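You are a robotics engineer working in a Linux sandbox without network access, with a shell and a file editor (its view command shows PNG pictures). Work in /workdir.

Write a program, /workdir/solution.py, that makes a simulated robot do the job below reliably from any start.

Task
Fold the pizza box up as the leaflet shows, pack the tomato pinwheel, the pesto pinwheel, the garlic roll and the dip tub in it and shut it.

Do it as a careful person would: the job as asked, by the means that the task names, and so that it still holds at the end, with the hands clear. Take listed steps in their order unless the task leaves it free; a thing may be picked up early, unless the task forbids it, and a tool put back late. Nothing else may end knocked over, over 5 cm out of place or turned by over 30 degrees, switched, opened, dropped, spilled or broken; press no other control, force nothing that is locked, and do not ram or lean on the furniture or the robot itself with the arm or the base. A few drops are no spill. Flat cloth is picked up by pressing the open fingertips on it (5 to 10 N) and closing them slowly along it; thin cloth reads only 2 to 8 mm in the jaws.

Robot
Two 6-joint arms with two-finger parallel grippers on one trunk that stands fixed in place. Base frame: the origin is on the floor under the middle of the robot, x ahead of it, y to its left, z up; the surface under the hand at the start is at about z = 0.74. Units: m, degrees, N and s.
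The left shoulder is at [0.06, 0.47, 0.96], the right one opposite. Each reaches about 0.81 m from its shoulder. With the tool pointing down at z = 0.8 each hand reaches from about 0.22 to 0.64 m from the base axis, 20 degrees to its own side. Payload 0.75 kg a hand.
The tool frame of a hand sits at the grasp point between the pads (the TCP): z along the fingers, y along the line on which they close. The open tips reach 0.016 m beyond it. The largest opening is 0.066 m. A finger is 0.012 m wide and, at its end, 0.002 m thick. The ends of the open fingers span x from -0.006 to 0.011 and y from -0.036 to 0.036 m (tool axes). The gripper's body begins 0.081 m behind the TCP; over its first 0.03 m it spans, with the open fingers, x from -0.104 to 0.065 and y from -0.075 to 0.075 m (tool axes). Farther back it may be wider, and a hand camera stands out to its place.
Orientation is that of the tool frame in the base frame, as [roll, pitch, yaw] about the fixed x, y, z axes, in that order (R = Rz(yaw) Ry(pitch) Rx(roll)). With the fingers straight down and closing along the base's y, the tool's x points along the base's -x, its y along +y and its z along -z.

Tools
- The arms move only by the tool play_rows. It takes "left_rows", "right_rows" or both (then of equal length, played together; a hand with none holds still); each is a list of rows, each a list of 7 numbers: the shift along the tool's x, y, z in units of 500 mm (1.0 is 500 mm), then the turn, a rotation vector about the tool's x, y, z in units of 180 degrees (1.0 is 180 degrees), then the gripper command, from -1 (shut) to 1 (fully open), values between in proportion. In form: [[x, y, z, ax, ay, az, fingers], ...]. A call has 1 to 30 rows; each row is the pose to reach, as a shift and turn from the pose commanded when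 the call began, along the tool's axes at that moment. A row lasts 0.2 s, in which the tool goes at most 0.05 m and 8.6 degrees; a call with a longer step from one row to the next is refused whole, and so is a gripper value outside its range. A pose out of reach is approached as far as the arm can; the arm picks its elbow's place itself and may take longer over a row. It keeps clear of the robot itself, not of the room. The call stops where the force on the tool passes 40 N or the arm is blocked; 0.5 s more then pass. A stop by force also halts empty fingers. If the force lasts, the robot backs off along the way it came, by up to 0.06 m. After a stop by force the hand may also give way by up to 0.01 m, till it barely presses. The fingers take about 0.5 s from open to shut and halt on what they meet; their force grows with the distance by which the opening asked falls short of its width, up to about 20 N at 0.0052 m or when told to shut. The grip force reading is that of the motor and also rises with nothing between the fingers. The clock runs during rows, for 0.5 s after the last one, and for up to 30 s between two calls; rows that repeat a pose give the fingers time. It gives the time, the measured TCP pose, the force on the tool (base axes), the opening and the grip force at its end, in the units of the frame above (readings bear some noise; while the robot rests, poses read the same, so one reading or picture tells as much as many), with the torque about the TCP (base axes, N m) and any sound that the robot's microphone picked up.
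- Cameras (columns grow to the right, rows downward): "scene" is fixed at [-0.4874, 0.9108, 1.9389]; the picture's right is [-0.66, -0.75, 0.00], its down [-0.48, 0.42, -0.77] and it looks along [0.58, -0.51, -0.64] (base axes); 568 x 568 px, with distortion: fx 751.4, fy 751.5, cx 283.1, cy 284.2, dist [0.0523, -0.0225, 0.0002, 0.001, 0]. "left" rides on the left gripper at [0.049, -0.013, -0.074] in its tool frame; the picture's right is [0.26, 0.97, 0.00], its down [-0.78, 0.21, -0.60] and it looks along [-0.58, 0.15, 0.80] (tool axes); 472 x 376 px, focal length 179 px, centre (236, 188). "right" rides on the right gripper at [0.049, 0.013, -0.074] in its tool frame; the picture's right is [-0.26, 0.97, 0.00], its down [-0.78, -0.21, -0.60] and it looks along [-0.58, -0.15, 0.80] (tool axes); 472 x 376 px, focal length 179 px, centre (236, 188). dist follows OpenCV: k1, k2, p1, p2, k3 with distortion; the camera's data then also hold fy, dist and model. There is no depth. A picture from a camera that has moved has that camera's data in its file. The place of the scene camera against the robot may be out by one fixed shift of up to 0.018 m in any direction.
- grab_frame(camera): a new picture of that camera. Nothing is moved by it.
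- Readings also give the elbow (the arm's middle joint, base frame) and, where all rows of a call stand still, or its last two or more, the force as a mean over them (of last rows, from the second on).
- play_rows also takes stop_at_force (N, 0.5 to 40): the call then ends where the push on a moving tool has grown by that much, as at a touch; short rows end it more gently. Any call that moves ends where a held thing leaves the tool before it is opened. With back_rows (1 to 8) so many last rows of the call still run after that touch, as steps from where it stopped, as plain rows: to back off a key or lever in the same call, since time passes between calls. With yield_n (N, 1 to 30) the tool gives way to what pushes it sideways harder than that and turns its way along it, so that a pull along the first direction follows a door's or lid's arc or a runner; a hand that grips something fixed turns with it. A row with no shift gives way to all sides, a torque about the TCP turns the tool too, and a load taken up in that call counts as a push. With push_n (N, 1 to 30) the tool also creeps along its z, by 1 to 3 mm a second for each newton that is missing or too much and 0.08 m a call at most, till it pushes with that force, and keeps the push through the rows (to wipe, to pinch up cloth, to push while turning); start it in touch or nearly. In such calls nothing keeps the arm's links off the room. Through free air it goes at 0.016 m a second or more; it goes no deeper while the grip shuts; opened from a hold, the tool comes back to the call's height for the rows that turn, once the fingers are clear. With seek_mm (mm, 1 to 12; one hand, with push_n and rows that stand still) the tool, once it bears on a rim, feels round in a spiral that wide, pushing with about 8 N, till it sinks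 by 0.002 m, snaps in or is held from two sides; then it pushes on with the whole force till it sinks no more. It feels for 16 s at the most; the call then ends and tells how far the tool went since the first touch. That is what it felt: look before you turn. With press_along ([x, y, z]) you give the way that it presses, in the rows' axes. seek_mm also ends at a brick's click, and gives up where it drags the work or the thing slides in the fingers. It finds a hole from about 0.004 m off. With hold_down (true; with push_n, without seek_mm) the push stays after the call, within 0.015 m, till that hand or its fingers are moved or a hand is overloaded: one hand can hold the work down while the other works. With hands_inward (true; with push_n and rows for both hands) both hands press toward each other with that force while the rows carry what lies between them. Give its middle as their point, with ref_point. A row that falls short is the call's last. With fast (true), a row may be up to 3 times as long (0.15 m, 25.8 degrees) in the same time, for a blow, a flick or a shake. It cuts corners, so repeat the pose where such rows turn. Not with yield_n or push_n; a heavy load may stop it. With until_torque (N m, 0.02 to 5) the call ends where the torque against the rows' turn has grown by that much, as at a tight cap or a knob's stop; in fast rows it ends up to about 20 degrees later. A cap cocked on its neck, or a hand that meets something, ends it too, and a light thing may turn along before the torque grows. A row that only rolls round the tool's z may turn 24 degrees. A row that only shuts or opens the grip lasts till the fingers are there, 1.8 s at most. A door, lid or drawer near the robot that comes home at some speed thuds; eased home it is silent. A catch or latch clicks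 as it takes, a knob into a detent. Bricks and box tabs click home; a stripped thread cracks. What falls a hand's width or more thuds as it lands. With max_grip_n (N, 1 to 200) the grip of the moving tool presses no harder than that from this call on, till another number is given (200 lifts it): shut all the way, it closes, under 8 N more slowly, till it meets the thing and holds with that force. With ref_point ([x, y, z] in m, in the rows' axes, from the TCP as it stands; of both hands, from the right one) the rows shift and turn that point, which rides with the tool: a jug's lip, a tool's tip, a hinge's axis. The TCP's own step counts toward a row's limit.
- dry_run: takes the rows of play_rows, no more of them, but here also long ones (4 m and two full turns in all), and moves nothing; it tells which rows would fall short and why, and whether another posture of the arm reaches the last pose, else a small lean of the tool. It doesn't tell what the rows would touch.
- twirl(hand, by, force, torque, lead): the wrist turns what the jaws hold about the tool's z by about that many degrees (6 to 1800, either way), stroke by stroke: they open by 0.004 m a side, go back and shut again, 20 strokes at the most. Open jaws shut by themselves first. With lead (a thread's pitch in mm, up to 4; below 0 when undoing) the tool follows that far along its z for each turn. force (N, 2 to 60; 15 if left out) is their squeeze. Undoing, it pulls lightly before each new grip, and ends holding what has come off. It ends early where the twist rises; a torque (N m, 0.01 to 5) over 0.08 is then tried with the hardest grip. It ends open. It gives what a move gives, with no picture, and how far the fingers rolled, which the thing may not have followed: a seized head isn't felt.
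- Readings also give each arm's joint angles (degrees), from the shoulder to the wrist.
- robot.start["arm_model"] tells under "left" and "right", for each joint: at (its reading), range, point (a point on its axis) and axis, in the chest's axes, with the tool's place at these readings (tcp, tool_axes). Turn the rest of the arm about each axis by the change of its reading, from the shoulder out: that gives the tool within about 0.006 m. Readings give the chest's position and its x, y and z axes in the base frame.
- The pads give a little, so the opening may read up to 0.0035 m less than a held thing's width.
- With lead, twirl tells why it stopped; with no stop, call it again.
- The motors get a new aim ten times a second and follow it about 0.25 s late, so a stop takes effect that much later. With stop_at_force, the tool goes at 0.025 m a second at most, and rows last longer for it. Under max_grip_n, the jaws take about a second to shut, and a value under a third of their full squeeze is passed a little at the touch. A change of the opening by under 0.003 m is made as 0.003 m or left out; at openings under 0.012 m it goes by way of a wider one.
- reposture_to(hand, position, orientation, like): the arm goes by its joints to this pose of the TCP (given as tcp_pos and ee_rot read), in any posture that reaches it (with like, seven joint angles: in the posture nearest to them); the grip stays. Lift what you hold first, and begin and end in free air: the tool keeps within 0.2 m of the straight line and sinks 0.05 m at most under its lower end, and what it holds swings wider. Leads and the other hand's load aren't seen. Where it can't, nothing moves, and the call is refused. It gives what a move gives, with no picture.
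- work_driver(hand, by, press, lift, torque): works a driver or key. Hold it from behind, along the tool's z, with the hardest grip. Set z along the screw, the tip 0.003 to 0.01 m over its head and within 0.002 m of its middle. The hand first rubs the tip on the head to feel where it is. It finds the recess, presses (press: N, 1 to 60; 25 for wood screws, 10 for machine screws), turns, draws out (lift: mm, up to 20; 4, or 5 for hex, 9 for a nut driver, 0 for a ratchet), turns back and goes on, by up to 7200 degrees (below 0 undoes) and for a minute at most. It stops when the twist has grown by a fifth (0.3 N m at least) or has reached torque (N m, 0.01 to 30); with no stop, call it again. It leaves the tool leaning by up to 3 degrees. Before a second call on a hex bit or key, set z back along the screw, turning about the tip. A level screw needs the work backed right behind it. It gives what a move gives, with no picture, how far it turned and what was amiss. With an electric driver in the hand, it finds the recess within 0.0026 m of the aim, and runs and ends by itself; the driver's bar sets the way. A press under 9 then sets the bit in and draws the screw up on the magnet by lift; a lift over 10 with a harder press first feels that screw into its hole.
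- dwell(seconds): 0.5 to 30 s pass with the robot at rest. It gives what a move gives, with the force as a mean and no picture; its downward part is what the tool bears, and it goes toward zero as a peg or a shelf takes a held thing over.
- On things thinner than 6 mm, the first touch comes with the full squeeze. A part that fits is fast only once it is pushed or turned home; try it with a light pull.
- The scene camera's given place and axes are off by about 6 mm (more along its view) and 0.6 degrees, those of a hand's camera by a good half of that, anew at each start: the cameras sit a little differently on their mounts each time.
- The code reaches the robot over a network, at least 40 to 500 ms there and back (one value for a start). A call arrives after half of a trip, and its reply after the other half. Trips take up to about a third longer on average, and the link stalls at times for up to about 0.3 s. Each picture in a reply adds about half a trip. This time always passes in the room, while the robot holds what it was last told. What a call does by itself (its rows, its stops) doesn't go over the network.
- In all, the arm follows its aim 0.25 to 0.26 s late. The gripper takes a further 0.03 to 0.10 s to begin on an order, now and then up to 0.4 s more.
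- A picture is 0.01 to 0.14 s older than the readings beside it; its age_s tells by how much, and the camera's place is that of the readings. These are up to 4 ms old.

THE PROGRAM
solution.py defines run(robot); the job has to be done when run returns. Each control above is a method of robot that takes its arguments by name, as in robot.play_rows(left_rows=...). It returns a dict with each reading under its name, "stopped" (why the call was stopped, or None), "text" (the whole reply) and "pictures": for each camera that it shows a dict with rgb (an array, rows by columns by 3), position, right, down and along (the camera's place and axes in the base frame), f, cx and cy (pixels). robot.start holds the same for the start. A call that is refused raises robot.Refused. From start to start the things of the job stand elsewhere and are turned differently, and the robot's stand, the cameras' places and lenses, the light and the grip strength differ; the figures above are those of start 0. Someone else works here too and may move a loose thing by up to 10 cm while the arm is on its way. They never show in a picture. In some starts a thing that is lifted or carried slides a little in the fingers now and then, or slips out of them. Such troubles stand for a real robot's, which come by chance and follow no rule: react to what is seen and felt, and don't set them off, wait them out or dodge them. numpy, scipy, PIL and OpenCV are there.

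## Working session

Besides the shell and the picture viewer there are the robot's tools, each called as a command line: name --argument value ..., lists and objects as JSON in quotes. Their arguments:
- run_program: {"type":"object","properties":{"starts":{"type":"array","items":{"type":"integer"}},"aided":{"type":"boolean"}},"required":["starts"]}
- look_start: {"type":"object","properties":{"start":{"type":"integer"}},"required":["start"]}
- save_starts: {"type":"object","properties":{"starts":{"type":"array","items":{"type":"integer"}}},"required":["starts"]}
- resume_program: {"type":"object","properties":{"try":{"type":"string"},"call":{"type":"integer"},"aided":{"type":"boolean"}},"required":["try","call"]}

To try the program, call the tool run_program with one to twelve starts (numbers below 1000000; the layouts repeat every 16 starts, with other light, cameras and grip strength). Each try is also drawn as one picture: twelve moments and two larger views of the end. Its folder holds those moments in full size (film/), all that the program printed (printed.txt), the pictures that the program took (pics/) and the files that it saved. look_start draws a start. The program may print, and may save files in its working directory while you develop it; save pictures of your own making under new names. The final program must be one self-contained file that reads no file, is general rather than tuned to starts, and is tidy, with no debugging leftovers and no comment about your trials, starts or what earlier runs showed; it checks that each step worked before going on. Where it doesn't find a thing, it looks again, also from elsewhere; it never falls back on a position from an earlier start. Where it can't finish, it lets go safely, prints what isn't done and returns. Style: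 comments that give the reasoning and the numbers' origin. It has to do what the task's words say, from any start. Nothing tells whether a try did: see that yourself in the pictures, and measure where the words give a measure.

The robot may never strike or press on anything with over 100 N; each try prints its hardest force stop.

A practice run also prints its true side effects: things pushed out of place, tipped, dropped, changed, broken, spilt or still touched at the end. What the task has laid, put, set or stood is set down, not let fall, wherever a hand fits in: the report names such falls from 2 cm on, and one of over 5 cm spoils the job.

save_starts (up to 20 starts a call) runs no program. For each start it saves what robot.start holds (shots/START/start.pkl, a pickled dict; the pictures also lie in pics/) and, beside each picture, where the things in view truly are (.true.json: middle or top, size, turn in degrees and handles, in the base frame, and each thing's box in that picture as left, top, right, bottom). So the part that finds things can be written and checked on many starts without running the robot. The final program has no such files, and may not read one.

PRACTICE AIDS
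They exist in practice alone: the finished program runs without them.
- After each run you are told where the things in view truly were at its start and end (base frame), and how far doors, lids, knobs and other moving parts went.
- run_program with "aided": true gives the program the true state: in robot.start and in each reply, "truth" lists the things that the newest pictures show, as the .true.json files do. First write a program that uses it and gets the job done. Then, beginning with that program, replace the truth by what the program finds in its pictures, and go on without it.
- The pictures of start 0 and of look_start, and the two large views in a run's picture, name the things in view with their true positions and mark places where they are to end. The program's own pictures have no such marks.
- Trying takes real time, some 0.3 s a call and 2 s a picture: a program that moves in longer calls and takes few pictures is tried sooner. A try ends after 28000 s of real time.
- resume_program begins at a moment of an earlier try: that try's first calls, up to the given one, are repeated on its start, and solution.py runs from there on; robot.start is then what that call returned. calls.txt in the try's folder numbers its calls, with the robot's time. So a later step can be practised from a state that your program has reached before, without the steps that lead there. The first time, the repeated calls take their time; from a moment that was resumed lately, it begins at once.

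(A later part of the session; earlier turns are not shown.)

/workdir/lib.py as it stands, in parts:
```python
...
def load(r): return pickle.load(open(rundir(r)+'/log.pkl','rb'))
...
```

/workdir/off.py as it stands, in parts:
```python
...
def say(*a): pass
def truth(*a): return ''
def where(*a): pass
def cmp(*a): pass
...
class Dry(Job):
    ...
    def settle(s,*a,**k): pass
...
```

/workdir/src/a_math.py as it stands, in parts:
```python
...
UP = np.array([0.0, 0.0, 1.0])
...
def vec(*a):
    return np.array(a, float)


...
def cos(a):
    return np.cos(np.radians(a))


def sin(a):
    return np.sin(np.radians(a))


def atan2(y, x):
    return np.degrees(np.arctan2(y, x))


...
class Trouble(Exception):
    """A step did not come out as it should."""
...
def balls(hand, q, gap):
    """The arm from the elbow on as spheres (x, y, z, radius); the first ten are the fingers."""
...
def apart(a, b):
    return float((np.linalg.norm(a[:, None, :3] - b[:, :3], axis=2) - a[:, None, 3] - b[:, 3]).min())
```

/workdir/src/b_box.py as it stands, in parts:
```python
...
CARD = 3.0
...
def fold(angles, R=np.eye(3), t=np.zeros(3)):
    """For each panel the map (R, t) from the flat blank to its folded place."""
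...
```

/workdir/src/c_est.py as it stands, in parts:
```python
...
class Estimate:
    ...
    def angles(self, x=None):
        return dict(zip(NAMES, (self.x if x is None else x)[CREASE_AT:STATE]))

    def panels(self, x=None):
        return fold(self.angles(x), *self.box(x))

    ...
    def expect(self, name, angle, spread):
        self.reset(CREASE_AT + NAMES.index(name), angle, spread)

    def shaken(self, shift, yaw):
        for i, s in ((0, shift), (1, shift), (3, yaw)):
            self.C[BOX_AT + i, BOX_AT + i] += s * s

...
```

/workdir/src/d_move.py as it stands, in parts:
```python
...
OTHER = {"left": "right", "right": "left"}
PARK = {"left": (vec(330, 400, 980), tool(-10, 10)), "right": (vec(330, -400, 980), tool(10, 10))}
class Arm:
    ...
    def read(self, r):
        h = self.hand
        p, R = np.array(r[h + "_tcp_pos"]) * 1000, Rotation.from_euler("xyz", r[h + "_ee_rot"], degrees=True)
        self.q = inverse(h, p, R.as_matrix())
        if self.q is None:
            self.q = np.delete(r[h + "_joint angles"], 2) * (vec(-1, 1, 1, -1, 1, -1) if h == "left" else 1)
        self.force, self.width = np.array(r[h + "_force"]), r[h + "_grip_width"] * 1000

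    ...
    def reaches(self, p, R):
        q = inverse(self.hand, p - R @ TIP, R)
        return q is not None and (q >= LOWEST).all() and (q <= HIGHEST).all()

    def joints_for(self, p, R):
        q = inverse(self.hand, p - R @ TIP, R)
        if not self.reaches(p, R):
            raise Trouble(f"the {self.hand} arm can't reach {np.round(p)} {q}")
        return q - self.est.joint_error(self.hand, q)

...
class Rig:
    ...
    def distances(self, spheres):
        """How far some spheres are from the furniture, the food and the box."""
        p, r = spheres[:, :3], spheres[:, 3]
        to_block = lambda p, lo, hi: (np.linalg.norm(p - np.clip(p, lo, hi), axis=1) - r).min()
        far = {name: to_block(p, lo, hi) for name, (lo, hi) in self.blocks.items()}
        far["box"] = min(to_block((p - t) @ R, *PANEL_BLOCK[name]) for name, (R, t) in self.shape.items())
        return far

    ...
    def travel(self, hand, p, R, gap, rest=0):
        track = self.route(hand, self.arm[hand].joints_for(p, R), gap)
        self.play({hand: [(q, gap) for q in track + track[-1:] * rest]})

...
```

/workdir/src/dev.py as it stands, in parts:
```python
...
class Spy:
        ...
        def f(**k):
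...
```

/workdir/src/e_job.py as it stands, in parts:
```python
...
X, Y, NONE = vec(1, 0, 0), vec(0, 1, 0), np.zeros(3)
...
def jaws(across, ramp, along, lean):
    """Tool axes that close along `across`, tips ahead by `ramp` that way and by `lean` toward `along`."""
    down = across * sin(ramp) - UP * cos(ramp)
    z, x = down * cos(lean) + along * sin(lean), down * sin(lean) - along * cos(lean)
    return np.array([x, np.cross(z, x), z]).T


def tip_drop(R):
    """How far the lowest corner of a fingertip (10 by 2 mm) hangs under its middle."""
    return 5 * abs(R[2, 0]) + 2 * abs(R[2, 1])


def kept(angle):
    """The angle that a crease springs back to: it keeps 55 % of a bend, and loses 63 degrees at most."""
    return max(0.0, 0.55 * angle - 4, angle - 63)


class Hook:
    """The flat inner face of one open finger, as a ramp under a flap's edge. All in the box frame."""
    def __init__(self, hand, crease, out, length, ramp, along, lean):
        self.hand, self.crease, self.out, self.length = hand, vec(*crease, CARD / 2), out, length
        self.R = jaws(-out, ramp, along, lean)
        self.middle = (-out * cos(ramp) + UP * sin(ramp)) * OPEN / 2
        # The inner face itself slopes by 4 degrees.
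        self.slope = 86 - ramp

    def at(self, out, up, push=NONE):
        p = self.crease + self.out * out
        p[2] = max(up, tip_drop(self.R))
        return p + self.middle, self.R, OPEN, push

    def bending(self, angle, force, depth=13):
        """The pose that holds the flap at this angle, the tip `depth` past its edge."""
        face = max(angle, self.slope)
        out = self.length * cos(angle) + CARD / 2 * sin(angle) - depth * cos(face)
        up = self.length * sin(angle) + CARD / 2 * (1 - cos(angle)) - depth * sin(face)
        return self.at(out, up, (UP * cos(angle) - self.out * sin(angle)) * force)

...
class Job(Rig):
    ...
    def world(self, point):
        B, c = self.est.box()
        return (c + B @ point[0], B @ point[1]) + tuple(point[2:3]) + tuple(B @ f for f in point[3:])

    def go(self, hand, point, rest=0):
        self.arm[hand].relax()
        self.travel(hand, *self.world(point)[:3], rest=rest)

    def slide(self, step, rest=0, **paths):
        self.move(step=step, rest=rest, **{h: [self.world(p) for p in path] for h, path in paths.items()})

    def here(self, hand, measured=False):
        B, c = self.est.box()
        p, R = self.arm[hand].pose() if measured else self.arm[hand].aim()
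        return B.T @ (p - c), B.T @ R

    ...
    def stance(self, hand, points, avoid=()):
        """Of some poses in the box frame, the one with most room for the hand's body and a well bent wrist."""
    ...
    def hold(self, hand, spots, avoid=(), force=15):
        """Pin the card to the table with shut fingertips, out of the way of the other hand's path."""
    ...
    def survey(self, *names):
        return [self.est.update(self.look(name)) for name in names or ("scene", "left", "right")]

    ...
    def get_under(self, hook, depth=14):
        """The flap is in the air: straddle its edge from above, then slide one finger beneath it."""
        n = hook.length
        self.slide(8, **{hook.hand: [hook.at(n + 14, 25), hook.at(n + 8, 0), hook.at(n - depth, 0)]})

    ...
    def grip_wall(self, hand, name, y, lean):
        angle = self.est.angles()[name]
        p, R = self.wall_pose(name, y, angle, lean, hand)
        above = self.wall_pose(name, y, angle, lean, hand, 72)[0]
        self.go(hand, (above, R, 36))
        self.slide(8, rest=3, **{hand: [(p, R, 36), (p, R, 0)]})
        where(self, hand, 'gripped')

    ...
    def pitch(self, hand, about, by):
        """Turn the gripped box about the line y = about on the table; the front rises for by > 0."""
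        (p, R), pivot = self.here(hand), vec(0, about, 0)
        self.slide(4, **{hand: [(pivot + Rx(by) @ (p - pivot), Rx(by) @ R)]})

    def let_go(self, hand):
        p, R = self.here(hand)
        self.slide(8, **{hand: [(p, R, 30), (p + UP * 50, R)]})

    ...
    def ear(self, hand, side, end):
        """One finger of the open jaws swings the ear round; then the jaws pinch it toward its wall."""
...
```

```bash
cd /workdir && cat src/e_job.py src/dev.py src/xc.py src/x2.py off.py lib.py
```

```text
# ---------------------------------------------------------------- folding

X, Y, NONE = vec(1, 0, 0), vec(0, 1, 0), np.zeros(3)
# Each hand leans away from its own shoulder; that adds reach and keeps the two hands apart.
AWAY = {"left": -Y, "right": Y}


def jaws(across, ramp, along, lean):
    """Tool axes that close along `across`, tips ahead by `ramp` that way and by `lean` toward `along`."""
    down = across * sin(ramp) - UP * cos(ramp)
    z, x = down * cos(lean) + along * sin(lean), down * sin(lean) - along * cos(lean)
    return np.array([x, np.cross(z, x), z]).T


def tip_drop(R):
    """How far the lowest corner of a fingertip (10 by 2 mm) hangs under its middle."""
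    return 5 * abs(R[2, 0]) + 2 * abs(R[2, 1])


def kept(angle):
    """The angle that a crease springs back to: it keeps 55 % of a bend, and loses 63 degrees at most."""
    return max(0.0, 0.55 * angle - 4, angle - 63)


class Hook:
    """The flat inner face of one open finger, as a ramp under a flap's edge. All in the box frame."""

    def __init__(self, hand, crease, out, length, ramp, along, lean):
        self.hand, self.crease, self.out, self.length = hand, vec(*crease, CARD / 2), out, length
        self.R = jaws(-out, ramp, along, lean)
        self.middle = (-out * cos(ramp) + UP * sin(ramp)) * OPEN / 2
        # The inner face itself slopes by 4 degrees.
        self.slope = 86 - ramp

    def at(self, out, up, push=NONE):
        p = self.crease + self.out * out
        p[2] = max(up, tip_drop(self.R))
        return p + self.middle, self.R, OPEN, push

    def bending(self, angle, force, depth=13):
        """The pose that holds the flap at this angle, the tip `depth` past its edge."""
        face = max(angle, self.slope)
        out = self.length * cos(angle) + CARD / 2 * sin(angle) - depth * cos(face)
        up = self.length * sin(angle) + CARD / 2 * (1 - cos(angle)) - depth * sin(face)
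        return self.at(out, up, (UP * cos(angle) - self.out * sin(angle)) * force)

    def path(self, start, end, force=0.0, count=8):
        return [self.bending(a, force * min(1, a / 70)) for a in np.linspace(start, end, count)]


class Job(Rig):
    # ---- moves in the box frame

    def world(self, point):
        B, c = self.est.box()
        return (c + B @ point[0], B @ point[1]) + tuple(point[2:3]) + tuple(B @ f for f in point[3:])

    def go(self, hand, point, rest=0):
        self.arm[hand].relax()
        self.travel(hand, *self.world(point)[:3], rest=rest)

    def slide(self, step, rest=0, **paths):
        self.move(step=step, rest=rest, **{h: [self.world(p) for p in path] for h, path in paths.items()})

    def here(self, hand, measured=False):
        B, c = self.est.box()
        p, R = self.arm[hand].pose() if measured else self.arm[hand].aim()
        return B.T @ (p - c), B.T @ R

    def lift(self, hand, by=60):
        arm = self.arm[hand]
        p, R = arm.aim()
        arm.trim = np.zeros(6)
        self.move(step=12, **{hand: [(p, R, arm.gap, NONE), (p + UP * 10, R), (p + UP * by, R)]})

    def stance(self, hand, points, avoid=()):
        """Of some poses in the box frame, the one with most room for the hand's body and a well bent wrist."""
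        other = self.arm[OTHER[hand]]
        swept = [balls(other.hand, other.goal, other.gap)]
        swept += [balls(other.hand, other.joints_for(*self.world(p)[:2]), p[2]) for p in avoid]
        swept, best, self.shape = np.concatenate(swept), None, self.est.panels()
        for point in points:
            p, R, gap = self.world(point)[:3]
            if not self.arm[hand].reaches(p, R):
                continue
            q = self.arm[hand].joints_for(p, R)
            b = balls(hand, q, gap)
            terms = vec(apart(b, swept), *self.distances(b[8:]).values(), 3 * (q[4] - 12), 5 * (69 - q[1]),
                        2 * (q[2] - 20), 130 - abs(q[3]), 2 * (168 - abs(q[5])))
            score = -np.exp(-terms / 12).sum()
            if best is None or score > best[0]:
                best = score, point, terms
        if best is None:
            raise Trouble(f"the {hand} hand can't reach the box")
        say('stance', hand, best[1][0], best[2])
        return best[1]

    def hold(self, hand, spots, avoid=(), force=15):
        """Pin the card to the table with shut fingertips, out of the way of the other hand's path."""
        B, c = self.est.box()
        points = []
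        for x, y in spots:
            away = B.T @ (c - SHOULDER[hand]) + [x, y, 0]
            for swerve, lean, roll in product((-60, -30, 0, 30, 60), (15, 27, 39, 50), (-90, -45, 0, 45, 90)):
                R = tool(atan2(away[1], away[0]) + swerve, lean, roll)
                points.append((vec(x, y, CARD + tip_drop(R)), R, 0))
        p, R, _ = self.stance(hand, points, avoid)
        self.go(hand, (p + UP * 20, R, 0))
        self.slide(6, **{hand: [(p, R), (p, R, 0, -UP * force)]})

    def survey(self, *names):
        return [self.est.update(self.look(name)) for name in names or ("scene", "left", "right")]

    # ---- steps

    def drag(self, x, y, yaw):
        B, c = self.est.box()
        Q, to = Rz(yaw) @ B.T, vec(x, y, c[2])
        spots = {"left": (vec(-10, 50, 4), tool(-55, 25), 4), "right": (vec(30, -200, 4), tool(35, 10), 8)}
        paths = {}
        for hand, (p, R, force) in spots.items():
            p = c + B @ p
            self.travel(hand, p + UP * 30, R, 0)
            paths[hand] = (p, to + Q @ (p - c), R, force)
        self.move(step=6, **{h: [(p, R), (p, R, 0, -UP * f)] for h, (p, _, R, f) in paths.items()})
        rows = np.ceil(max(norm(b - a) for a, b, _, _ in paths.values()) / 6)
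        tracks = {}
        for hand, (a, b, R, f) in paths.items():
            push = f * (0.5 * unit(b - a) - UP)
            tracks[hand] = [(self.arm[hand].joints_for(c + (to - c) * k + Rz(wrap(yaw - atan2(B[1, 0], B[0, 0])) * k) @ (a - c), R), 0, push)
                            for k in np.arange(1, rows + 1) / rows]
        self.play(tracks)
        self.est.x[BOX_AT:BOX_AT + 2], self.est.x[BOX_AT + 3] = (x, y), yaw
        self.est.shaken(8, 4)
        self.move(step=12, **{h: [(b, R, 0, NONE), (b + UP * 80, R, OPEN)] for h, (_, b, R, _) in paths.items()})

    def get_under(self, hook, depth=14):
        """The flap is in the air: straddle its edge from above, then slide one finger beneath it."""
        n = hook.length
        self.slide(8, **{hook.hand: [hook.at(n + 14, 25), hook.at(n + 8, 0), hook.at(n - depth, 0)]})

    def sweep(self, hook, name, start, end, force):
        hand = hook.hand
        self.slide(5, **{hand: hook.path(start, end, force, 16)})
        self.settle(hand)
        where(self, hand, 'swept'); say(truth(), self.room(hand, self.arm[hand].q, 66))
        self.arm[hand].trim = np.zeros(6)
        self.slide(8, **{hand: hook.path(end, kept(end) - 12)})
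        self.est.expect(name, kept(end), 8)
        self.lift(hand, 50)

    def far_side(self):
        hook = Hook("left", (81.5, 50), X, 50, 30, -Y, 45)
        self.go("left", hook.at(66, 55))
        R = jaws(X, -10, Y, 20)
        self.go("right", (vec(-124, -30, 30), R, 0))
        self.slide(4, right=[(vec(-124, -30, 4), R), (vec(-124, -30, -3), R, 0, -1.5 * UP)])
        say('seesaw', truth())
        self.get_under(hook); say('under', truth())
        self.slide(2, right=[(vec(-124, -30, 8), R, 0, NONE)])
        self.lift("right", 40); say('let go', truth())
        self.hold("right", [(15, -15), (10, -35), (0, 0)], hook.path(20, 140))
        self.est.expect("far", 18, 8)
        self.est.shaken(5, 2)
        say(self.survey()); cmp(self)
        self.sweep(hook, "far", 20, 140, 3.5)
        self.lift("right")

    def wall_pose(self, name, y, angle, lean, hand, up=30):
        s = 1 if name == "far" else -1
        return vec(s * (81.5 + up * cos(angle)), y, CARD / 2 + up * sin(angle)), jaws(-s * X, 90 - angle, AWAY[hand], lean)

    def grip_wall(self, hand, name, y, lean):
        angle = self.est.angles()[name]
        p, R = self.wall_pose(name, y, angle, lean, hand)
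        above = self.wall_pose(name, y, angle, lean, hand, 72)[0]
        self.go(hand, (above, R, 36))
        self.slide(8, rest=3, **{hand: [(p, R, 36), (p, R, 0)]})
        where(self, hand, 'gripped')

    def carry(self, hand, x, y, yaw):
        """Slide the gripped box over the table."""
        point = self.here(hand)
        self.est.x[BOX_AT:BOX_AT + 2], self.est.x[BOX_AT + 3] = (x, y), yaw
        self.est.shaken(4, 3)
        self.slide(7, **{hand: [point]})

    def pitch(self, hand, about, by):
        """Turn the gripped box about the line y = about on the table; the front rises for by > 0."""
        (p, R), pivot = self.here(hand), vec(0, about, 0)
        self.slide(4, **{hand: [(pivot + Rx(by) @ (p - pivot), Rx(by) @ R)]})

    def let_go(self, hand):
        p, R = self.here(hand)
        self.slide(8, **{hand: [(p, R, 30), (p + UP * 50, R)]})

    def near_side(self):
        self.grip_wall("left", "far", 35, 35)
        self.carry("left", 418, -35, 8)
        hook = Hook("right", (-81.5, -35), -X, 50, 30, Y, 0)
        self.go("right", hook.at(66, 55))
        say(self.survey()); cmp(self)
        self.pitch("left", -340, 6); say('rocked', truth())
        self.get_under(hook); say('under', truth())
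        self.pitch("left", -340, -6)
        self.let_go("left"); say('let go', truth())
        self.hold("left", [(-15, 20), (-10, 40), (0, 0), (10, 20)], hook.path(20, 140))
        self.est.expect("near", 18, 8)
        self.est.shaken(5, 2)
        say(self.survey()); cmp(self)
        self.sweep(hook, "near", 20, 140, 3.5)

    def ear(self, hand, side, end):
        """One finger of the open jaws swings the ear round; then the jaws pinch it toward its wall."""
        name, s, e = f"{side} {end} ear", (1 if side == "far" else -1), (1 if end == "front" else -1)
        R, wall = jaws(X, 0, -e * Y, 22), self.est.angles()[side]
        hinge = vec(s * (81.5 + 42 * cos(wall)), e * 83.3, 42)

        def point(angle, force=1.0):
            ahead = -s * X * cos(angle) - e * Y * sin(angle)
            face = hinge + 38 * (e * Y * cos(angle) - s * X * sin(angle)) - ahead * 7 + 3 * s * X
            gap = max(0, s * (hinge - face)[0] + 12)
            return face + s * X * gap / 2 + R[:, 2] * 16, R, gap, ahead * force

        first = point(-18, force=0)
        self.go(hand, (first[0] + UP * 45, R, 0))
        self.slide(7, **{hand: [first] + [point(a) for a in range(0, 121, 10)]})
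        where(self, hand, 'round'); say(truth(side, name))
        p = hinge - e * Y * 32 + R[:, 2] * 16
        for gap in (30, 24, 20, 16):
            self.slide(5, rest=2, **{hand: [(p - s * X * (gap / 2 - 2), R, gap, NONE)]})
            where(self, hand, gap); say(truth(side, name))
        self.slide(8, **{hand: [(p - s * X * 18, R, 60), (p - s * X * 18 + UP * 50, R)]})
        self.est.expect(name, 90, 10)
        say(self.survey()); cmp(self)


# ---- dev helpers
import pickle, base64, time, traceback, zlib
np.set_printoptions(precision=1, suppress=True, linewidth=220)
_LOG=[]; _TXT=open('log.txt','w'); _ST={'calls':0,'truth':{}, 'ck':{}}
SHORT={'right side':'near','left side':'far','right front ear':'near front ear','left front ear':'far front ear','right back ear':'near back ear','left back ear':'far back ear','front wall':'front','wall top':'top','inner wall':'inner','back wall':'back','lid':'lid','lid flap':'flap','right lid wing':'near wing','left lid wing':'far wing'}
def say(*a):
    print(f"[{_ST['calls']}]",*[round(float(x),1) if isinstance(x,(float,np.floating)) else {k:round(float(v)) for k,v in x.items()} if isinstance(x,dict) else x for x in a],file=_TXT,flush=True)
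class Spy:
    def __init__(s,r):
        s.r=r; s.start=r.start; s.Refused=r.Refused; s.note(r.start)
    def note(s,d):
        for t in d.get('truth',[]) or []:
            n=t['name'].replace('pizza box ',''); t=dict(t); t['call']=_ST['calls']; _ST['truth'][SHORT.get(n,n)]=t
    def __getattr__(s,n):
        def f(**k):
            d=getattr(s.r,n)(**k); _ST['calls']+=1; s.note(d)
            e={a:b for a,b in d.items() if a not in('pictures','text')}; e['fn']=n; e['call']=_ST['calls']
            e['pictures']={c:{a:b for a,b in p.items() if a!='rgb'} for c,p in d.get('pictures',{}).items()}
            rig=_ST.get('rig')
            if rig: e['x']=rig.est.x.copy(); e['arm']={h:(a.goal.copy(),a.way.copy(),a.sent,a.q.copy()) for h,a in rig.arm.items()}
            if n=='grab_frame' and rig: e['C']=rig.est.C.astype(np.float64); e['jpg']=cv2.imencode('.png',d['pictures'][k['camera']]['rgb'])[1]
            _LOG.append(e)
            ex=[l for l in d.get('text','').split('\n') if not l.startswith(('left','right','time','chest','taken'))]
            ex=[l for l in ex if not l.startswith('stops so far')]
            if d.get('stopped') or any(ex): say('   !!',n,d.get('stopped'),ex)
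            return d
        return f
def truth(*names):
    T=_ST['truth']; o=[]
    for n in names or [k for k in NAMES if k in T]:
        if n in T and 'now' in T[n]:
            if names or abs(T[n]['now'])>.5: o.append(f"{n}={T[n]['now']:.0f}"+('' if _ST['calls']-T[n]['call']<3 else '(old)'))
    b=T.get('pizza box')
    if b: o.append(f"box {np.array(b['centre'])*1000} {wrap(b['yaw']+180)} tilt {b.get('tilt')}"+('' if _ST['calls']-b['call']<3 else '(old)'))
    return ' '.join(o)
def checkpoint(rig,name):
    r=rig.robot; rig.robot=None
    _ST['ck'][name]=(_ST['calls'],pickle.dumps(rig.state() if hasattr(rig,'state') else {k:v for k,v in vars(rig).items() if k not in('arm','est','robot','reply','shape')}|{'arm':{h:{k:v for k,v in vars(a).items() if k!='est'} for h,a in rig.arm.items()},'est':vars(rig.est)})); rig.robot=r
    say('== checkpoint',name,'call',_ST['calls'],'t',rig.reply.get('time'))
def restore(rig):
    if RESUME is None: return False
    _ST['calls']=RESUME[0]; S=pickle.loads(zlib.decompress(base64.b64decode(RESUME[1])))
    vars(rig.est).update(S.pop('est'))
    for h,a in S.pop('arm').items(): vars(rig.arm[h]).update(a)
    vars(rig).update(S); rig.reply=rig.robot.start; return True
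def dump():
    pickle.dump(_LOG,open('log.pkl','wb')); pickle.dump(_ST['ck'],open('ck.pkl','wb'))
def where(rig,h,tag=''):
    B,c=rig.est.box(); a=rig.arm[h]; p=B.T@(a.pose()[0]-c); g=B.T@(a.aim()[0]-c)
    say(tag,h,'tip',p,'off',p-g,'F',B.T@a.force,'w',a.width)
def run(robot):
    try: main(Spy(robot))
    except Exception: say('\n'.join(l for l in traceback.format_exc().split('\n') if not l.strip().startswith(('~','^')))[-900:]); print('CRASH')
    finally: dump()
def stages(rig,*steps):
    restore(rig); on=RESUME is None or RESUME[2] not in [n for n,_ in steps]
    for n,f in steps:
        if on: f(); checkpoint(rig,n)
        elif n==RESUME[2]: on=True
def calib(rig):
    b=_ST['truth']['pizza box']; e=rig.est
    e.x[BOX_AT:BOX_AT+2]=np.array(b['centre'][:2])*1000; e.x[BOX_AT+3]=wrap(b['yaw']+180)
    for h in HANDS: rig.anchor(h,*PARK[h])
    say('scene',e.update(rig.look('scene')))
    for h,s in(('right',-1),('left',1)):
        for y,x,z,az,lean,roll in [(110,-30,130,55,0,0),(60,-70,90,20,25,-40),(60,30,90,90,25,40),(0,-40,70,50,35,60),(20,40,70,50,35,-60),(100,-90,60,45,5,70),(90,60,60,45,15,-50)]:
            B,c=e.box(); p=c+B@vec(x,y*s-(40 if s<0 else 0),z); R=tool(-s*az,lean,roll*s)
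            try: rig.travel(h,p,R,66,rest=1)
            except Trouble as t: say(t); continue
            e.update(rig.look(h))
        rig.travel(h,*PARK[h],66)
def cmp(rig):
    e=rig.est; T=_ST['truth']; b=T['pizza box']; A=e.angles()
    d=e.x[BOX_AT:BOX_AT+4][[0,1,3]]; t=np.r_[np.array(b['centre'][:2])*1000,wrap(b['yaw']+180)]
    say('   est',d,'err',d-t,' '.join(f"{n}={A[n]:.0f}/{T[n]['now']:.0f}" for n in NAMES if n in T and 'now' in T[n] and max(abs(A[n]),abs(T[n]['now']))>2))
def main(robot):
    j=_ST['rig']=Job(robot); e=j.est
    def drag():
        j.drag(352,-32,8); say(j.survey()); cmp(j)
    def far(): j.far_side(); say(j.survey()); cmp(j)
    def near(): j.near_side(); say(j.survey()); cmp(j)
    def ears():
        j.ear('right','near','back'); j.ear('right','far','back')
    stages(j,('dragged',drag),('far',far),('near',near),('ears',ears))
from lib import *
def say(*a): pass
def truth(*a): return ''
def where(*a): pass
def cmp(*a): pass
def clr(*a): pass
import lib
lib.say,lib.truth,lib.where,lib.cmp=say,truth,where,cmp
class FakeRobot:
    start={'time':0}
    for h in HANDS:
        start[h+'_tcp_pos']=PARK[h][0]/1000; start[h+'_ee_rot']=Rotation.from_matrix(PARK[h][1]).as_euler('xyz',degrees=True); start[h+'_force']=[0,0,0]; start[h+'_grip_width']=.066
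class Dry(Job):
    quiet=False
    def __init__(s,x,y,yaw,**ang):
        super().__init__(FakeRobot()); s.est.x[BOX_AT:BOX_AT+2]=x,y; s.est.x[BOX_AT+3]=yaw; s.reply={}
        for k,v in ang.items(): s.est.expect(k.replace('_',' '),v,1)
    def survey(s,*a,**k): return []
    def settle(s,*a,**k): pass
    def play(s,tracks,**o):
        import inspect
        st=[f.function for f in inspect.stack()[1:7]]; st=[f for f in st if f not in('move','slide','travel','<module>','go','<lambda>')][:2]
        s.shape=s.est.panels()
        for h,t in tracks.items():
            a=s.arm[h]; Q=np.array([r[0] for r in t]); rs=[s.room(h,r[0],r[1]) for r in t]
            m={k:round(min(r[k] for r in rs)) for k in rs[0]}
            bb=min(body(s,h,r[0],r[1]) for r in t)
            warn=[f'{k}={v}' for k,v in m.items() if k not in('box','table') and v<15]+[f'body-box={bb:.0f}']*int(bb<10)+[f'q1={Q[:,1].max():.0f}']*int(Q[:,1].max()>66)+[f'q2={Q[:,2].min():.0f}']*int(Q[:,2].min()<35)+[f'q3={abs(Q[:,3]).max():.0f}']*int(abs(Q[:,3]).max()>120)+[f'q4={Q[:,4].min():.0f}']*int(Q[:,4].min()<20)+[f'q5={abs(Q[:,5]).max():.0f}']*int(abs(Q[:,5]).max()>155)
            if warn or not s.quiet: print(h[0],'<'.join(st),len(t),np.round(Q[-1]).astype(int),'arm',m['arm'],*warn)
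            a.goal=a.q=Q[-1]; a.gap=t[-1][1]; a.width=a.gap
def body(s,h,q,gap):
    b=balls(h,q,gap)[8:]; p,r=b[:,:3],b[:,3]
    return min((p[:,2]-r-740).min(),min((np.linalg.norm((p-t)@R-np.clip((p-t)@R,*PANEL_BLOCK[n]),axis=1)-r).min() for n,(R,t) in s.shape.items()))
def show(j,h,pt):
    p,R,gap=j.world(pt)[:3]; q=inverse(h,p-R@TIP,R); j.shape=j.est.panels()
    if q is None: return 'out of reach'
    return f"{np.round(q).astype(int)} "+' '.join(f'{k}={v:.0f}' for k,v in j.room(h,q,gap).items() if v<60)+f' body={body(j,h,q,gap):.0f}'
import glob as _g,pickle,sys
for _f in sorted(_g.glob('/workdir/src/[a-y]_*.py')): exec(compile(open(_f).read(),_f,'exec'))
from mont import mont
np.set_printoptions(precision=1, suppress=True, linewidth=220)
def rundir(r): return sorted(_g.glob(f'/workdir/runs/{r}*'))[0]
def load(r): return pickle.load(open(rundir(r)+'/log.pkl','rb'))
def camof(e):
    (name,p),=e['pictures'].items(); p=dict(p); p['rgb']=cv2.imdecode(e['jpg'],1)
    est=Estimate(); est.x=e['x'].copy(); est.C=e['C'].copy()
    return est,est.place(Camera(name,p,e['arm'][name][3] if name in HANDS else None))
```

```bash
cd /workdir && ls runs | tail -5 && ls runs/018_start13 runs/018_start13/film && cat runs/018_start13/log.txt | tail -30; cat mont.py
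```

```text
014_start13
015_start13
016_start13
017_start13
018_start13
runs/018_start13:
calls.txt
ck.pkl
film
film.png
log.pkl
log.txt
pics
printed.txt
solution.py

runs/018_start13/film:
00_63s.png
01_77s.png
02_83s.png
03_95s.png
04_110s.png
05_117s.png
06_133s.png
07_133s.png
08_151s.png
09_160s.png
10_167s.png
11_185s.png
[89] [(58, 203), (80, 139), (114, 149)]
[89]    est [427.3 -34.    7.2] err [ 1.3 -1.  -0.8] far=76/78 near=77/77
[89] == checkpoint near call 89 t 166.7
[91] round right tip [-80.6 -82.9  20.4] off [ -0.2 -18.5  -6.8] F [-14.6 -26.3   7.9] w 46.1
[91] near=113 near back ear=14 box [436. -22. 743.] 12.0 tilt 1
[92] 30 right tip [-70.  -69.6  17.4] off [  8.1 -24.3  -9.8] F [ -9.3 -25.2   5.1] w 29.9
[92] near=116 near back ear=1 box [437. -12. 741.] 11.0 tilt 0
[93] 24 right tip [-72.3 -65.6  17.3] off [  8.8 -20.3  -9.8] F [  8.4 -11.9  -5.7] w 24.1
[93] near=115 near back ear=3 box [435. -11. 742.] 10.0 tilt 0
[94] 20 right tip [-73.5 -64.5  17.9] off [  9.6 -19.2  -9.3] F [11.5 -8.5 -7.4] w 20.7
[94] near=114 near back ear=4 box [433. -11. 742.] 9.0 tilt 0
[95] 16 right tip [-75.6 -63.3  18.3] off [  9.5 -18.   -8.9] F [  7.8 -12.5  -7.1] w 16.0
[95] near=114 near back ear=6 box [431. -12. 742.] 7.0 tilt 0
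[96]    !! play_rows stopped in row 10 (right hand): the arm was blocked (hand on something outside); the commanded pose is now the measured one ['stopped in row 10 (right hand): the arm was blocked (hand on something outside); the commanded pose is now the measured one']
[96] y", line 979, in main
    stages(j,('dragged',drag),('far',far),('near',near),('ears',ears))
  File "solution.py", line 953, in stages
    if on: f(); checkpoint(rig,n)
  File "solution.py", line 978, in ears
    j.ear('right','near','back'); j.ear('right','far','back')
  File "solution.py", line 890, in ear
    self.slide(8, **{hand: [(p - s * X * 18, R, 60), (p - s * X * 18 + UP * 50, R)]})
  File "solution.py", line 720, in slide
    self.move(step=step, rest=rest, **{h: [self.world(p) for p in path] for h, path in paths.items()})
  File "solution.py", line 586, in move
    return self.play({h: t + t[-1:] * rest for h, t in tracks.items()}, **options)
  File "solution.py", line 562, in play
    raise Trouble(self.reply["stopped"] or short[0])
<run_path>.Trouble: stopped in row 10 (right hand): the arm was blocked (hand on something outside); the commanded pose is now the measured one

import sys,cv2,numpy as np
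def mont(ims,cols):
    h=max(i.shape[0] for i in ims); w=max(i.shape[1] for i in ims)
    rows=(len(ims)+cols-1)//cols
    o=np.zeros((rows*h,cols*w,3),np.uint8)
    for k,i in enumerate(ims):
        o[k//cols*h:k//cols*h+i.shape[0],k%cols*w:k%cols*w+i.shape[1]]=i
    return o
```

View /workdir/start0/pics/000_scene.png

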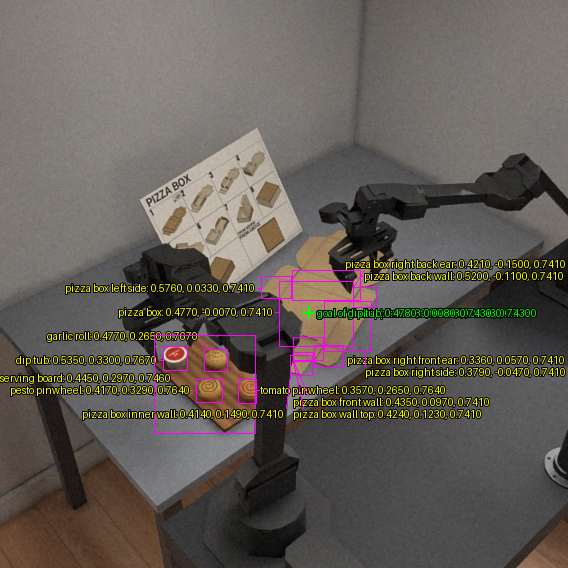

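```bash
cd /workdir && cat runs/018_start13/calls.txt | tail -12 | cut -c1-200; ls runs/018_start13/pics | tail -12; ls v | tail -30; python3 -c "
import cv2
for n in ['10_167s','11_185s']:
    print(cv2.imread(f'runs/018_start13/film/{n}.png').shape)
print(cv2.imread('runs/018_start13/film.png').shape)"
```

```text
85 164.9 s play_rows
86 166.7 s play_rows
87 166.8 s grab_frame
88 167.1 s grab_frame
89 167.4 s grab_frame
90 170.6 s play_rows
91 175.6 s play_rows
92 177.7 s play_rows
93 179.1 s play_rows
94 180.5 s play_rows
95 181.9 s play_rows
96 184.7 s play_rows
100_scene.json
100_scene.png
101_left.json
101_left.png
102_right.json
102_right.png
111_scene.json
111_scene.png
112_left.json
112_left.png
113_right.json
113_right.png
003_start12.png
003_start13.png
a.png
b.png
l.png
m.png
(400, 640, 3)
(400, 640, 3)
(1000, 1280, 3)
```

View /workdir/runs/018_start13/film.png

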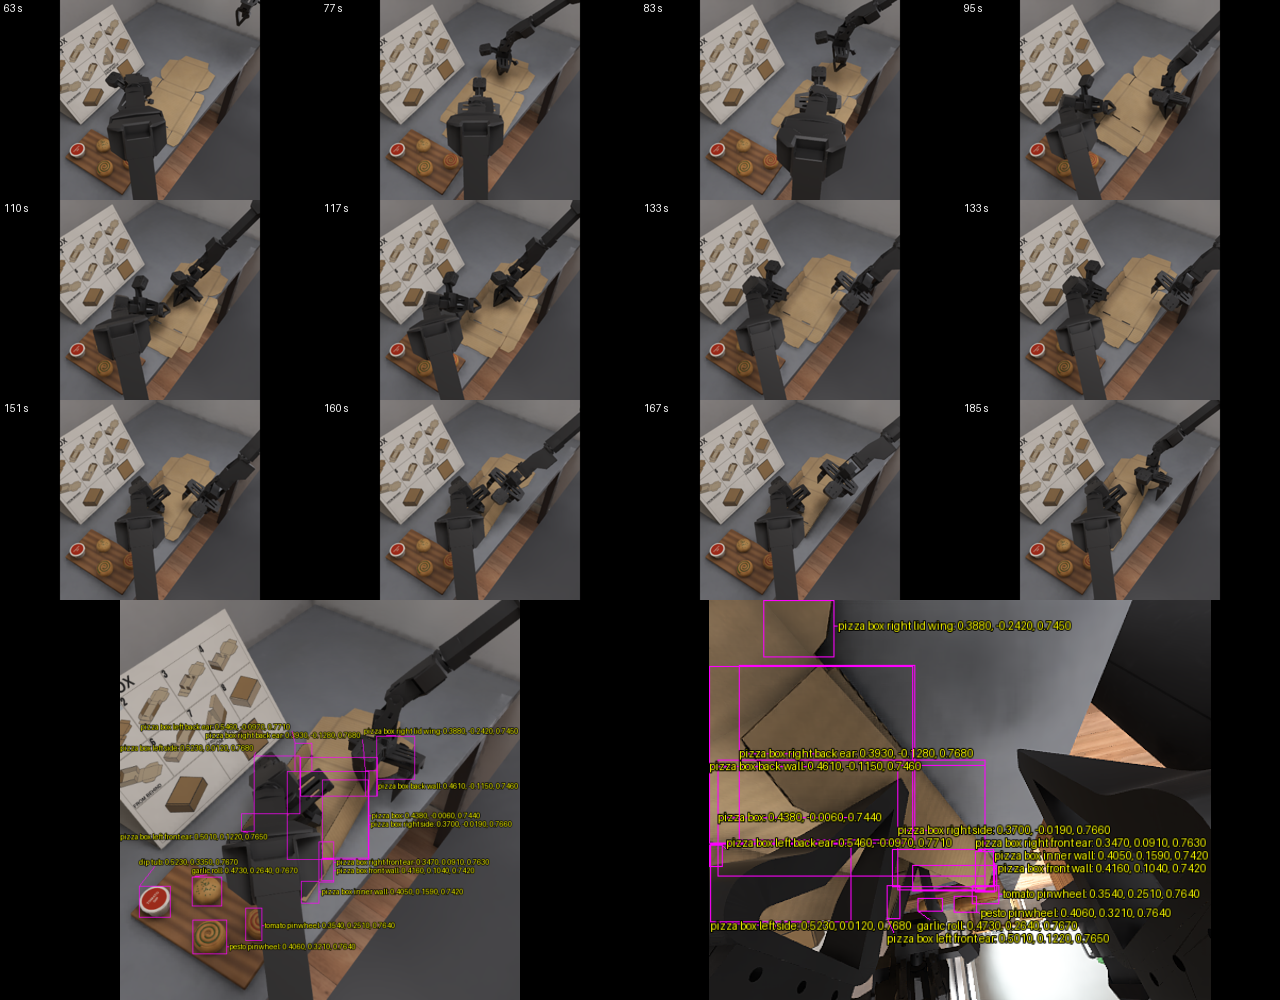

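```bash
cd /workdir && python3 - <<'E'
import re
s=open('src/e_job.py').read()
a=s.index('    def stance(self, hand, points, avoid=()):'); b=s.index('    def hold(self')
s=s[:a]+'''    def stance(self, hand, paths, avoid=()):
        """Of some paths in the box frame, the one with most room for the hand's body and a well bent wrist."""
        arm, other = self.arm[hand], self.arm[OTHER[hand]]
        swept = [balls(other.hand, other.goal, other.gap)]
        swept += [balls(other.hand, other.joints_for(*self.world(p)[:2]), p[2]) for p in avoid]
        swept, best, self.shape = np.concatenate(swept), None, self.est.panels()
        for path in paths:
            points = [self.world(p)[:3] for p in path]
            if not all(arm.reaches(p, R) for p, R, _ in points):
                continue
            joints = np.array([arm.joints_for(p, R) for p, R, _ in points])
            if abs(np.diff(joints, axis=0)).max(initial=0) > 60:
                continue
            terms = []
            for q, (_, _, gap) in zip(joints, points):
                b = balls(hand, q, gap)
                terms.append([apart(b, swept), *self.distances(b[8:]).values(), 3 * (q[4] - 12), 5 * (69 - q[1]),
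                              2 * (q[2] - 20), 130 - abs(q[3]), 2 * (168 - abs(q[5]))])
            terms = np.min(terms, 0)
            score = -np.exp(-terms / 12).sum()
            if best is None or score > best[0]:
                best = score, path, terms
        if best is None:
            raise Trouble(f"the {hand} hand can't reach the box")
        say('stance', hand, best[1][0][0], best[1][0][1][:, 2] * 100, best[2])
        return best[1]

'''+s[b:]
s=s.replace("points.append((vec(x, y, CARD + tip_drop(R)), R, 0))","points.append([(vec(x, y, CARD + tip_drop(R)), R, 0)])").replace("p, R, _ = self.stance(hand, points, avoid)","p, R, _ = self.stance(hand, points, avoid)[0]")
a=s.index('    def ear(self')
s=s[:a]+'''    def ear(self, hand, side, end):
        """Pinch the ear from above and turn it about its crease; the grip keeps the soft side upright."""
        name, s, e = f"{side} {end} ear", (1 if side == "far" else -1), (1 if end == "front" else -1)
        now = self.est.angles()

        def grip(wall, angle, flip, lean, gap=0, out=0):
            R, t = fold({side: wall, name: angle})[name]
            z, y = -s * X * cos(lean) + e * Y * sin(lean), flip * UP
            return R @ vec(s * (116 + out), e * 115, CARD / 2) + t, R @ np.array([np.cross(y, z), y, z]).T, gap

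        def path(flip, lean):
            turned = [grip(84, a, flip, lean) for a in np.linspace(now[name], 156, 11)]
            return [grip(now[side], now[name], flip, lean, 34, out) for out in (34, 0)] + turned

        points = self.stance(hand, [path(*way) for way in product((1, -1), (-12, 0, 12))])
        self.go(hand, points[0])
        self.slide(8, rest=3, **{hand: [points[1], points[1][:2] + (0,)]})
        where(self, hand, 'gripped'); say(truth(side, name))
        self.slide(12, rest=1, **{hand: points[2:]})
        where(self, hand, 'turned'); say(truth(side, name))
        p, R, _ = points[-5]
        self.slide(12, **{hand: points[-2:-6:-1] + [(p, R, 30), (p + UP * 40, R)]})
        self.est.expect(name, kept(156), 8)
'''
open('src/e_job.py','w').write(s)
E
cat > t1.py <<'E'
from off import *
lib.say=lambda *a: print('   ',*a) if a and a[0]=='stance' else None
for cx,cy,yaw in ((375,-35,0),(390,-35,0)):
    print('=====',cx,cy,yaw)
    j=Dry(cx,cy,yaw,far=78,near=78); j.quiet=True
    j.grip_wall('left','far',45,40)
    j.ear('right','near','back'); j.ear('right','far','back')
    j.let_go('left'); j.travel('left',*PARK['left'],66)
    j.grip_wall('right','near',-40,30)
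    j.ear('left','near','front'); j.ear('left','far','front')
E
python3 t1.py
```

```text
===== 375 -35 0
    stance right [ -95.7 -115.    68.5] [ 20.3  20.8 -95.7] [ 47.2  75.   15.6 185.1 170.5  30.5  21.9 147.7 127.9 118.   29.5]
r ear 11 [ 56  19 125  -9  19 153] arm 212 q4=19
    stance right [  95.7 -115.    68.5] [-20.3  20.8 -95.7] [ 29.5  73.  180.5  67.6 210.3  31.2 108.3  56.7  55.9 112.1 108.7]
r grip_wall 20 [ 58  18 122  38  10 -71] arm 346 q4=10
r grip_wall 12 [  57   25  122   77    7 -111] arm 377 stand=10 q4=7
    stance left [-95.7 115.   68.5] [ 20.8   0.  -97.8] [ 12.3  77.1  17.1 212.6  94.4  31.8  95.8 135.  116.6 114.3   4.2]
l ear 23 [ -66   26  101   15   48 -165] arm 56 q5=165
l ear 11 [ -65   31  101   16   44 -166] arm 58 q5=166
l ear 32 [-64  42  78   6  57  -1] arm 12 arm=12 q5=157
l ear 18 [-60  35  82   6  60 -60] arm 12 arm=12Traceback (most recent call last):
  File "/workdir/t1.py", line 10, in <module>
    j.ear('left','near','front'); j.ear('left','far','front')
                                  ~~~~~^^^^^^^^^^^^^^^^^^^^^^
  File "/workdir/src/e_job.py", line 232, in ear
    points = self.stance(hand, [path(*way) for way in product((1, -1), (-12, 0, 12))])
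  File "/workdir/src/e_job.py", line 99, in stance
    raise Trouble(f"the {hand} hand can't reach the box")
lib.Trouble: the left hand can't reach the box
```

```bash
cd /workdir && python3 - <<'E'
s=open('src/e_job.py').read()
s=s.replace('''    def bending(self, angle, force, depth=13):
        """The pose that holds the flap at this angle, the tip `depth` past its edge."""
        face = max(angle, self.slope)
        out = self.length * cos(angle) + CARD / 2 * sin(angle) - depth * cos(face)
        up = self.length * sin(angle) + CARD / 2 * (1 - cos(angle)) - depth * sin(face)
        return self.at(out, up, (UP * cos(angle) - self.out * sin(angle)) * force)
''','''    def bending(self, angles, force, depth=13):
        """The pose that holds the flap at these angles, one a crease, the tip `depth` past its edge."""
        slopes = np.cumsum(angles)
        angle, face = slopes[-1], max(slopes[-1], self.slope)
        out = self.lengths @ cos(slopes) + CARD / 2 * sin(angle) - depth * cos(face)
        up = self.lengths @ sin(slopes) + CARD / 2 * (1 - cos(angle)) - depth * sin(face)
        return self.at(out, up, (UP * cos(angle) - self.out * sin(angle)) * force)
''').replace('''    def __init__(self, hand, crease, out, length, ramp, along, lean):
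        self.hand, self.crease, self.out, self.length = hand, vec(*crease, CARD / 2), out, length
''','''    def __init__(self, hand, crease, out, lengths, ramp, along, lean):
        self.hand, self.crease, self.out, self.lengths = hand, vec(*crease, CARD / 2), out, np.atleast_1d(lengths)
''').replace("n = hook.length\n","n = hook.lengths.sum()\n")
s+='''
    def front_lift(self):
        hook = Hook("left", (0, 86.5), Y, vec(50, 7.1, 48.4), 35, X, FRONT_LEAN)
        self.go("left", hook.at(122, 60))
        say(self.survey()); cmp(self)
        self.pitch("right", -340, 4.5); say('rocked', truth())
        self.get_under(hook); say('under', truth())
        self.pitch("right", -340, -4.5)
        self.let_go("right"); say('let go', truth())
        self.hold("right", [(0, -10), (0, -30), (20, -20), (-20, -20)], [hook.bending(a, 0, d) for *a, d, _ in CURL])
        self.est.expect("front", 7, 4); self.est.expect("top", 2, 2); self.est.expect("inner", 1, 2)
        self.est.shaken(5, 2)
        say(self.survey()); cmp(self)

    def front_curl(self):
        hook = Hook("left", (0, 86.5), Y, vec(50, 7.1, 48.4), 35, X, FRONT_LEAN)
        for *a, d, f in CURL:
            self.slide(5, left=[hook.bending(a, f, d)])
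            where(self, 'left', a); say(truth('front', 'top', 'inner'))
        self.settle("left")
        where(self, 'left', 'flat'); say(truth())
        self.arm["left"].trim = np.zeros(6)
        self.slide(7, left=[hook.bending(a, 0, 20) for a in ((10, 70, 70), (18, 55, 55), (20, 35, 35))])
        for name, angle in (("front", 20), ("top", 45), ("inner", 45)):
            self.est.expect(name, angle, 10)
        say(self.survey()); cmp(self)

    def front_roll(self):
        hook = Hook("left", (0, 86.5), Y, 50, 35, X, FRONT_LEAN)
        now = self.est.angles()["front"]
        out, up = 50 * cos(now) + 8, 50 * sin(now)
        self.slide(6, left=[hook.at(out + 20 * sin(35), up + 20 * cos(35)), hook.at(out - up * sin(35) / cos(35), 0)])
        where(self, 'left', 'down'); say(truth('front', 'top', 'inner'))
        for a in (35, 50, 65, 80, 92):
            self.slide(5, left=[hook.bending(a, 3 * a / 90, 24)])
            where(self, 'left', a); say(truth('front', 'top', 'inner'))
        outer = vec(0, 87, 26)
        for psi in (100, 80, 60, 45, 30, 15, 0):
            inner = vec(0, 79.4 - 30 * sin(psi) - 1.5 * cos(psi), 51.5 - 30 * cos(psi) + 1.5 * sin(psi))
            d = inner - outer
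            R = jaws(-Y, np.clip(atan2(d[2], -d[1]), 12, 35), X, FRONT_LEAN)
            gap = abs(d @ R[:, 1])
            self.slide(4, left=[(outer + R[:, 1] * (d @ R[:, 1]) / 2, R, gap * (psi > 0), NONE)], rest=1)
            where(self, 'left', psi); say(truth('front', 'top', 'inner'))
        p, R = self.here("left")
        self.slide(8, left=[(p, R, 30), (p + UP * 60, R)])
        say(truth())


FRONT_LEAN = 0
CURL = [(12, 4, 3, 13, 0.5), (26, 10, 8, 13, 1), (38, 20, 16, 13, 1.5), (44, 34, 28, 15, 2), (40, 48, 42, 17, 2.5),
        (26, 60, 54, 19, 3), (12, 72, 66, 20, 3.5), (3, 82, 78, 20, 4), (0, 92, 90, 20, 5)]
'''
open('src/e_job.py','w').write(s)
s=open('off.py').read()
s=s.replace("            if warn or not s.quiet:","            s.worst=min(s.worst,(min([v for k,v in m.items() if k not in('box','table')]+[bb+5,3*(Q[:,4].min()-12),5*(69-Q[:,1].max()),2*(Q[:,2].min()-20),135-abs(Q[:,3]).max(),2*(170-abs(Q[:,5]).max())]),h[0]+' '+st[0]+' '+' '.join(warn)))\n            if s.quiet<2 and (warn or not s.quiet):")
s=s.replace("    quiet=False\n","    quiet=False; worst=(99,'')\n")
s+='''
def scan(f,poses,top=8,**ang):
    out=[]
    for pose in poses:
        j=Dry(*pose[:3],**ang); j.quiet=2
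        try: f(j,*pose[3:]); out.append((round(j.worst[0]),pose,j.worst[1]))
        except Trouble as t: pass
    for o in sorted(out,reverse=True)[:top]: print(*o)
'''
open('off.py','w').write(s)
E
cat > t1.py <<'E'
from off import *
import sys
def back(j,y,lean):
    j.grip_wall('left','far',y,lean); j.ear('right','near','back'); j.ear('right','far','back')
def front(j,y,lean):
    j.grip_wall('right','far',y,lean); j.ear('left','near','front'); j.ear('left','far','front')
if sys.argv[1]=='b': scan(back,product((380,400,420),(-40,-70,-100),(-20,0),(45,),(45,)),far=78,near=78)
else: scan(front,product((370,390,410),(-35,),(0,15,30),(-35,),(35,50)),far=78,near=78,near_back_ear=90,far_back_ear=90)
E
(time python3 t1.py b) > /tmp/b.txt 2>&1 & (time python3 t1.py f) > /tmp/f.txt 2>&1; wait; cat /tmp/b.txt /tmp/f.txt
```

```text
14 (420, -40, 0, 45, 45) l grip_wall body-box=9
14 (400, -40, 0, 45, 45) l grip_wall body-box=9
14 (400, -70, 0, 45, 45) l grip_wall body-box=9
14 (380, -40, 0, 45, 45) l grip_wall body-box=9
14 (380, -70, 0, 45, 45) l grip_wall body-box=9
14 (380, -100, 0, 45, 45) l grip_wall body-box=9

real	0m8.881s
user	0m8.487s
sys	0m0.351s
10 (390, -35, 15, -35, 50) l ear stand=10
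3 (370, -35, 15, -35, 50) l ear stand=3
1 (390, -35, 15, -35, 35) l ear arm=1
1 (370, -35, 15, -35, 35) l ear arm=1

real	0m12.486s
user	0m12.170s
sys	0m0.268s
```

```bash
cd /workdir && python3 - <<'E'
s=open('src/e_job.py').read()
s=s.replace('''            R, t = fold({side: wall, name: angle})[name]
            z, y = -s * X * cos(lean) + e * Y * sin(lean), flip * UP
            return R @ vec(s * (116 + out), e * 115, CARD / 2) + t, R @ np.array([np.cross(y, z), y, z]).T, gap
''','''            R, t = fold({side: wall, name: angle})[name]
            z, y = -s * X * cos(lean) + e * Y * sin(lean), flip * UP
            axes = fold({side: 87, name: angle})[name][0] @ np.array([np.cross(y, z), y, z]).T
            return R @ vec(s * (116 + out), e * 115, CARD / 2) + t, axes, gap
''').replace("product((1, -1), (-12, 0, 12))","product((1, -1), (-16, -8, 0, 8, 16))").replace("grip(84, a, flip","grip(85, a, flip")
open('src/e_job.py','w').write(s)
E
cat > t1.py <<'E'
from off import *
import sys
def front(j,y,lean):
    j.grip_wall('right','far',y,lean); j.ear('left','near','front'); j.ear('left','far','front')
def roll(j,lean):
    lib.FRONT_LEAN=lean
    j.grip_wall('right','far',-35,45); j.front_lift(); j.front_curl(); j.front_roll()
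if sys.argv[1]=='b': scan(roll,product((380,410,440),(-35,-70),(-15,0,15),(0,20,35)),far=78,near=78,near_back_ear=90,far_back_ear=90,near_front_ear=90,far_front_ear=90)
else: scan(front,product((385,400,415),(-35,-20),(0,10,20),(-35,-45),(45,)),far=78,near=78,near_back_ear=90,far_back_ear=90)
E
(time python3 t1.py b) > /tmp/b.txt 2>&1 & (time python3 t1.py f) > /tmp/f.txt 2>&1; wait; cat /tmp/b.txt /tmp/f.txt
python3 - <<'E'
import json,glob
for k in range(16):
    T=json.load(open(glob.glob(f'/workdir/shots/{k}/**/*scene.true.json',recursive=True)[0]))
    T=T if isinstance(T,list) else T.get('things',T)
    print(k,[(t['name'][:6],[round(v*1000) for v in t['centre'][:2]],round(t.get('yaw',0)),[round(v*1000) for v in t['size'][:2]] if 'board' in t['name'] else '') for t in T if 'board' in t['name'] or 'leaf' in t['name']])
E
```

```text
-10 (440, -70, -15, 0) l get_under food=-10
-10 (410, -70, -15, 0) l get_under food=-10
-10 (380, -70, -15, 0) l get_under food=-10
-11 (410, -70, 15, 0) l get_under food=-11 q4=18
-11 (380, -70, 15, 0) l get_under food=-11 q4=15
-15 (440, -70, -15, 20) l get_under food=-15
-15 (410, -70, -15, 20) l get_under food=-15
-15 (380, -70, -15, 20) l get_under food=-15

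real	1m16.116s
user	1m15.593s
sys	0m0.196s
16 (400, -20, 10, -45, 45) r grip_wall 
16 (400, -35, 10, -45, 45) r grip_wall 
16 (385, -20, 10, -45, 45) r grip_wall 
16 (385, -20, 0, -45, 45) r grip_wall 
16 (385, -35, 10, -45, 45) r grip_wall 
15 (400, -20, 10, -35, 45) r grip_wall body-box=10
15 (385, -20, 10, -35, 45) r grip_wall body-box=10
15 (385, -20, 0, -35, 45) r grip_wall body-box=10

real	0m38.490s
user	0m38.176s
sys	0m0.244s
0 [('servin', [445, 297], -90, [136, 250])]
1 [('servin', [442, 314], -70, [136, 250])]
2 []
3 [('servin', [476, 281], -92, [136, 250])]
4 [('servin', [505, 310], -76, [136, 250])]
5 [('servin', [453, 295], -87, [136, 250])]
6 [('servin', [508, 266], -93, [136, 250])]
7 []
8 []
9 []
10 [('servin', [490, 330], -113, [136, 250])]
11 [('servin', [484, 296], -103, [136, 250])]
12 [('servin', [415, 284], -89, [136, 250])]
13 [('servin', [437, 293], -83, [136, 250])]
14 [('servin', [467, 262], -90, [136, 250])]
15 [('servin', [490, 290], -104, [136, 250])]
```

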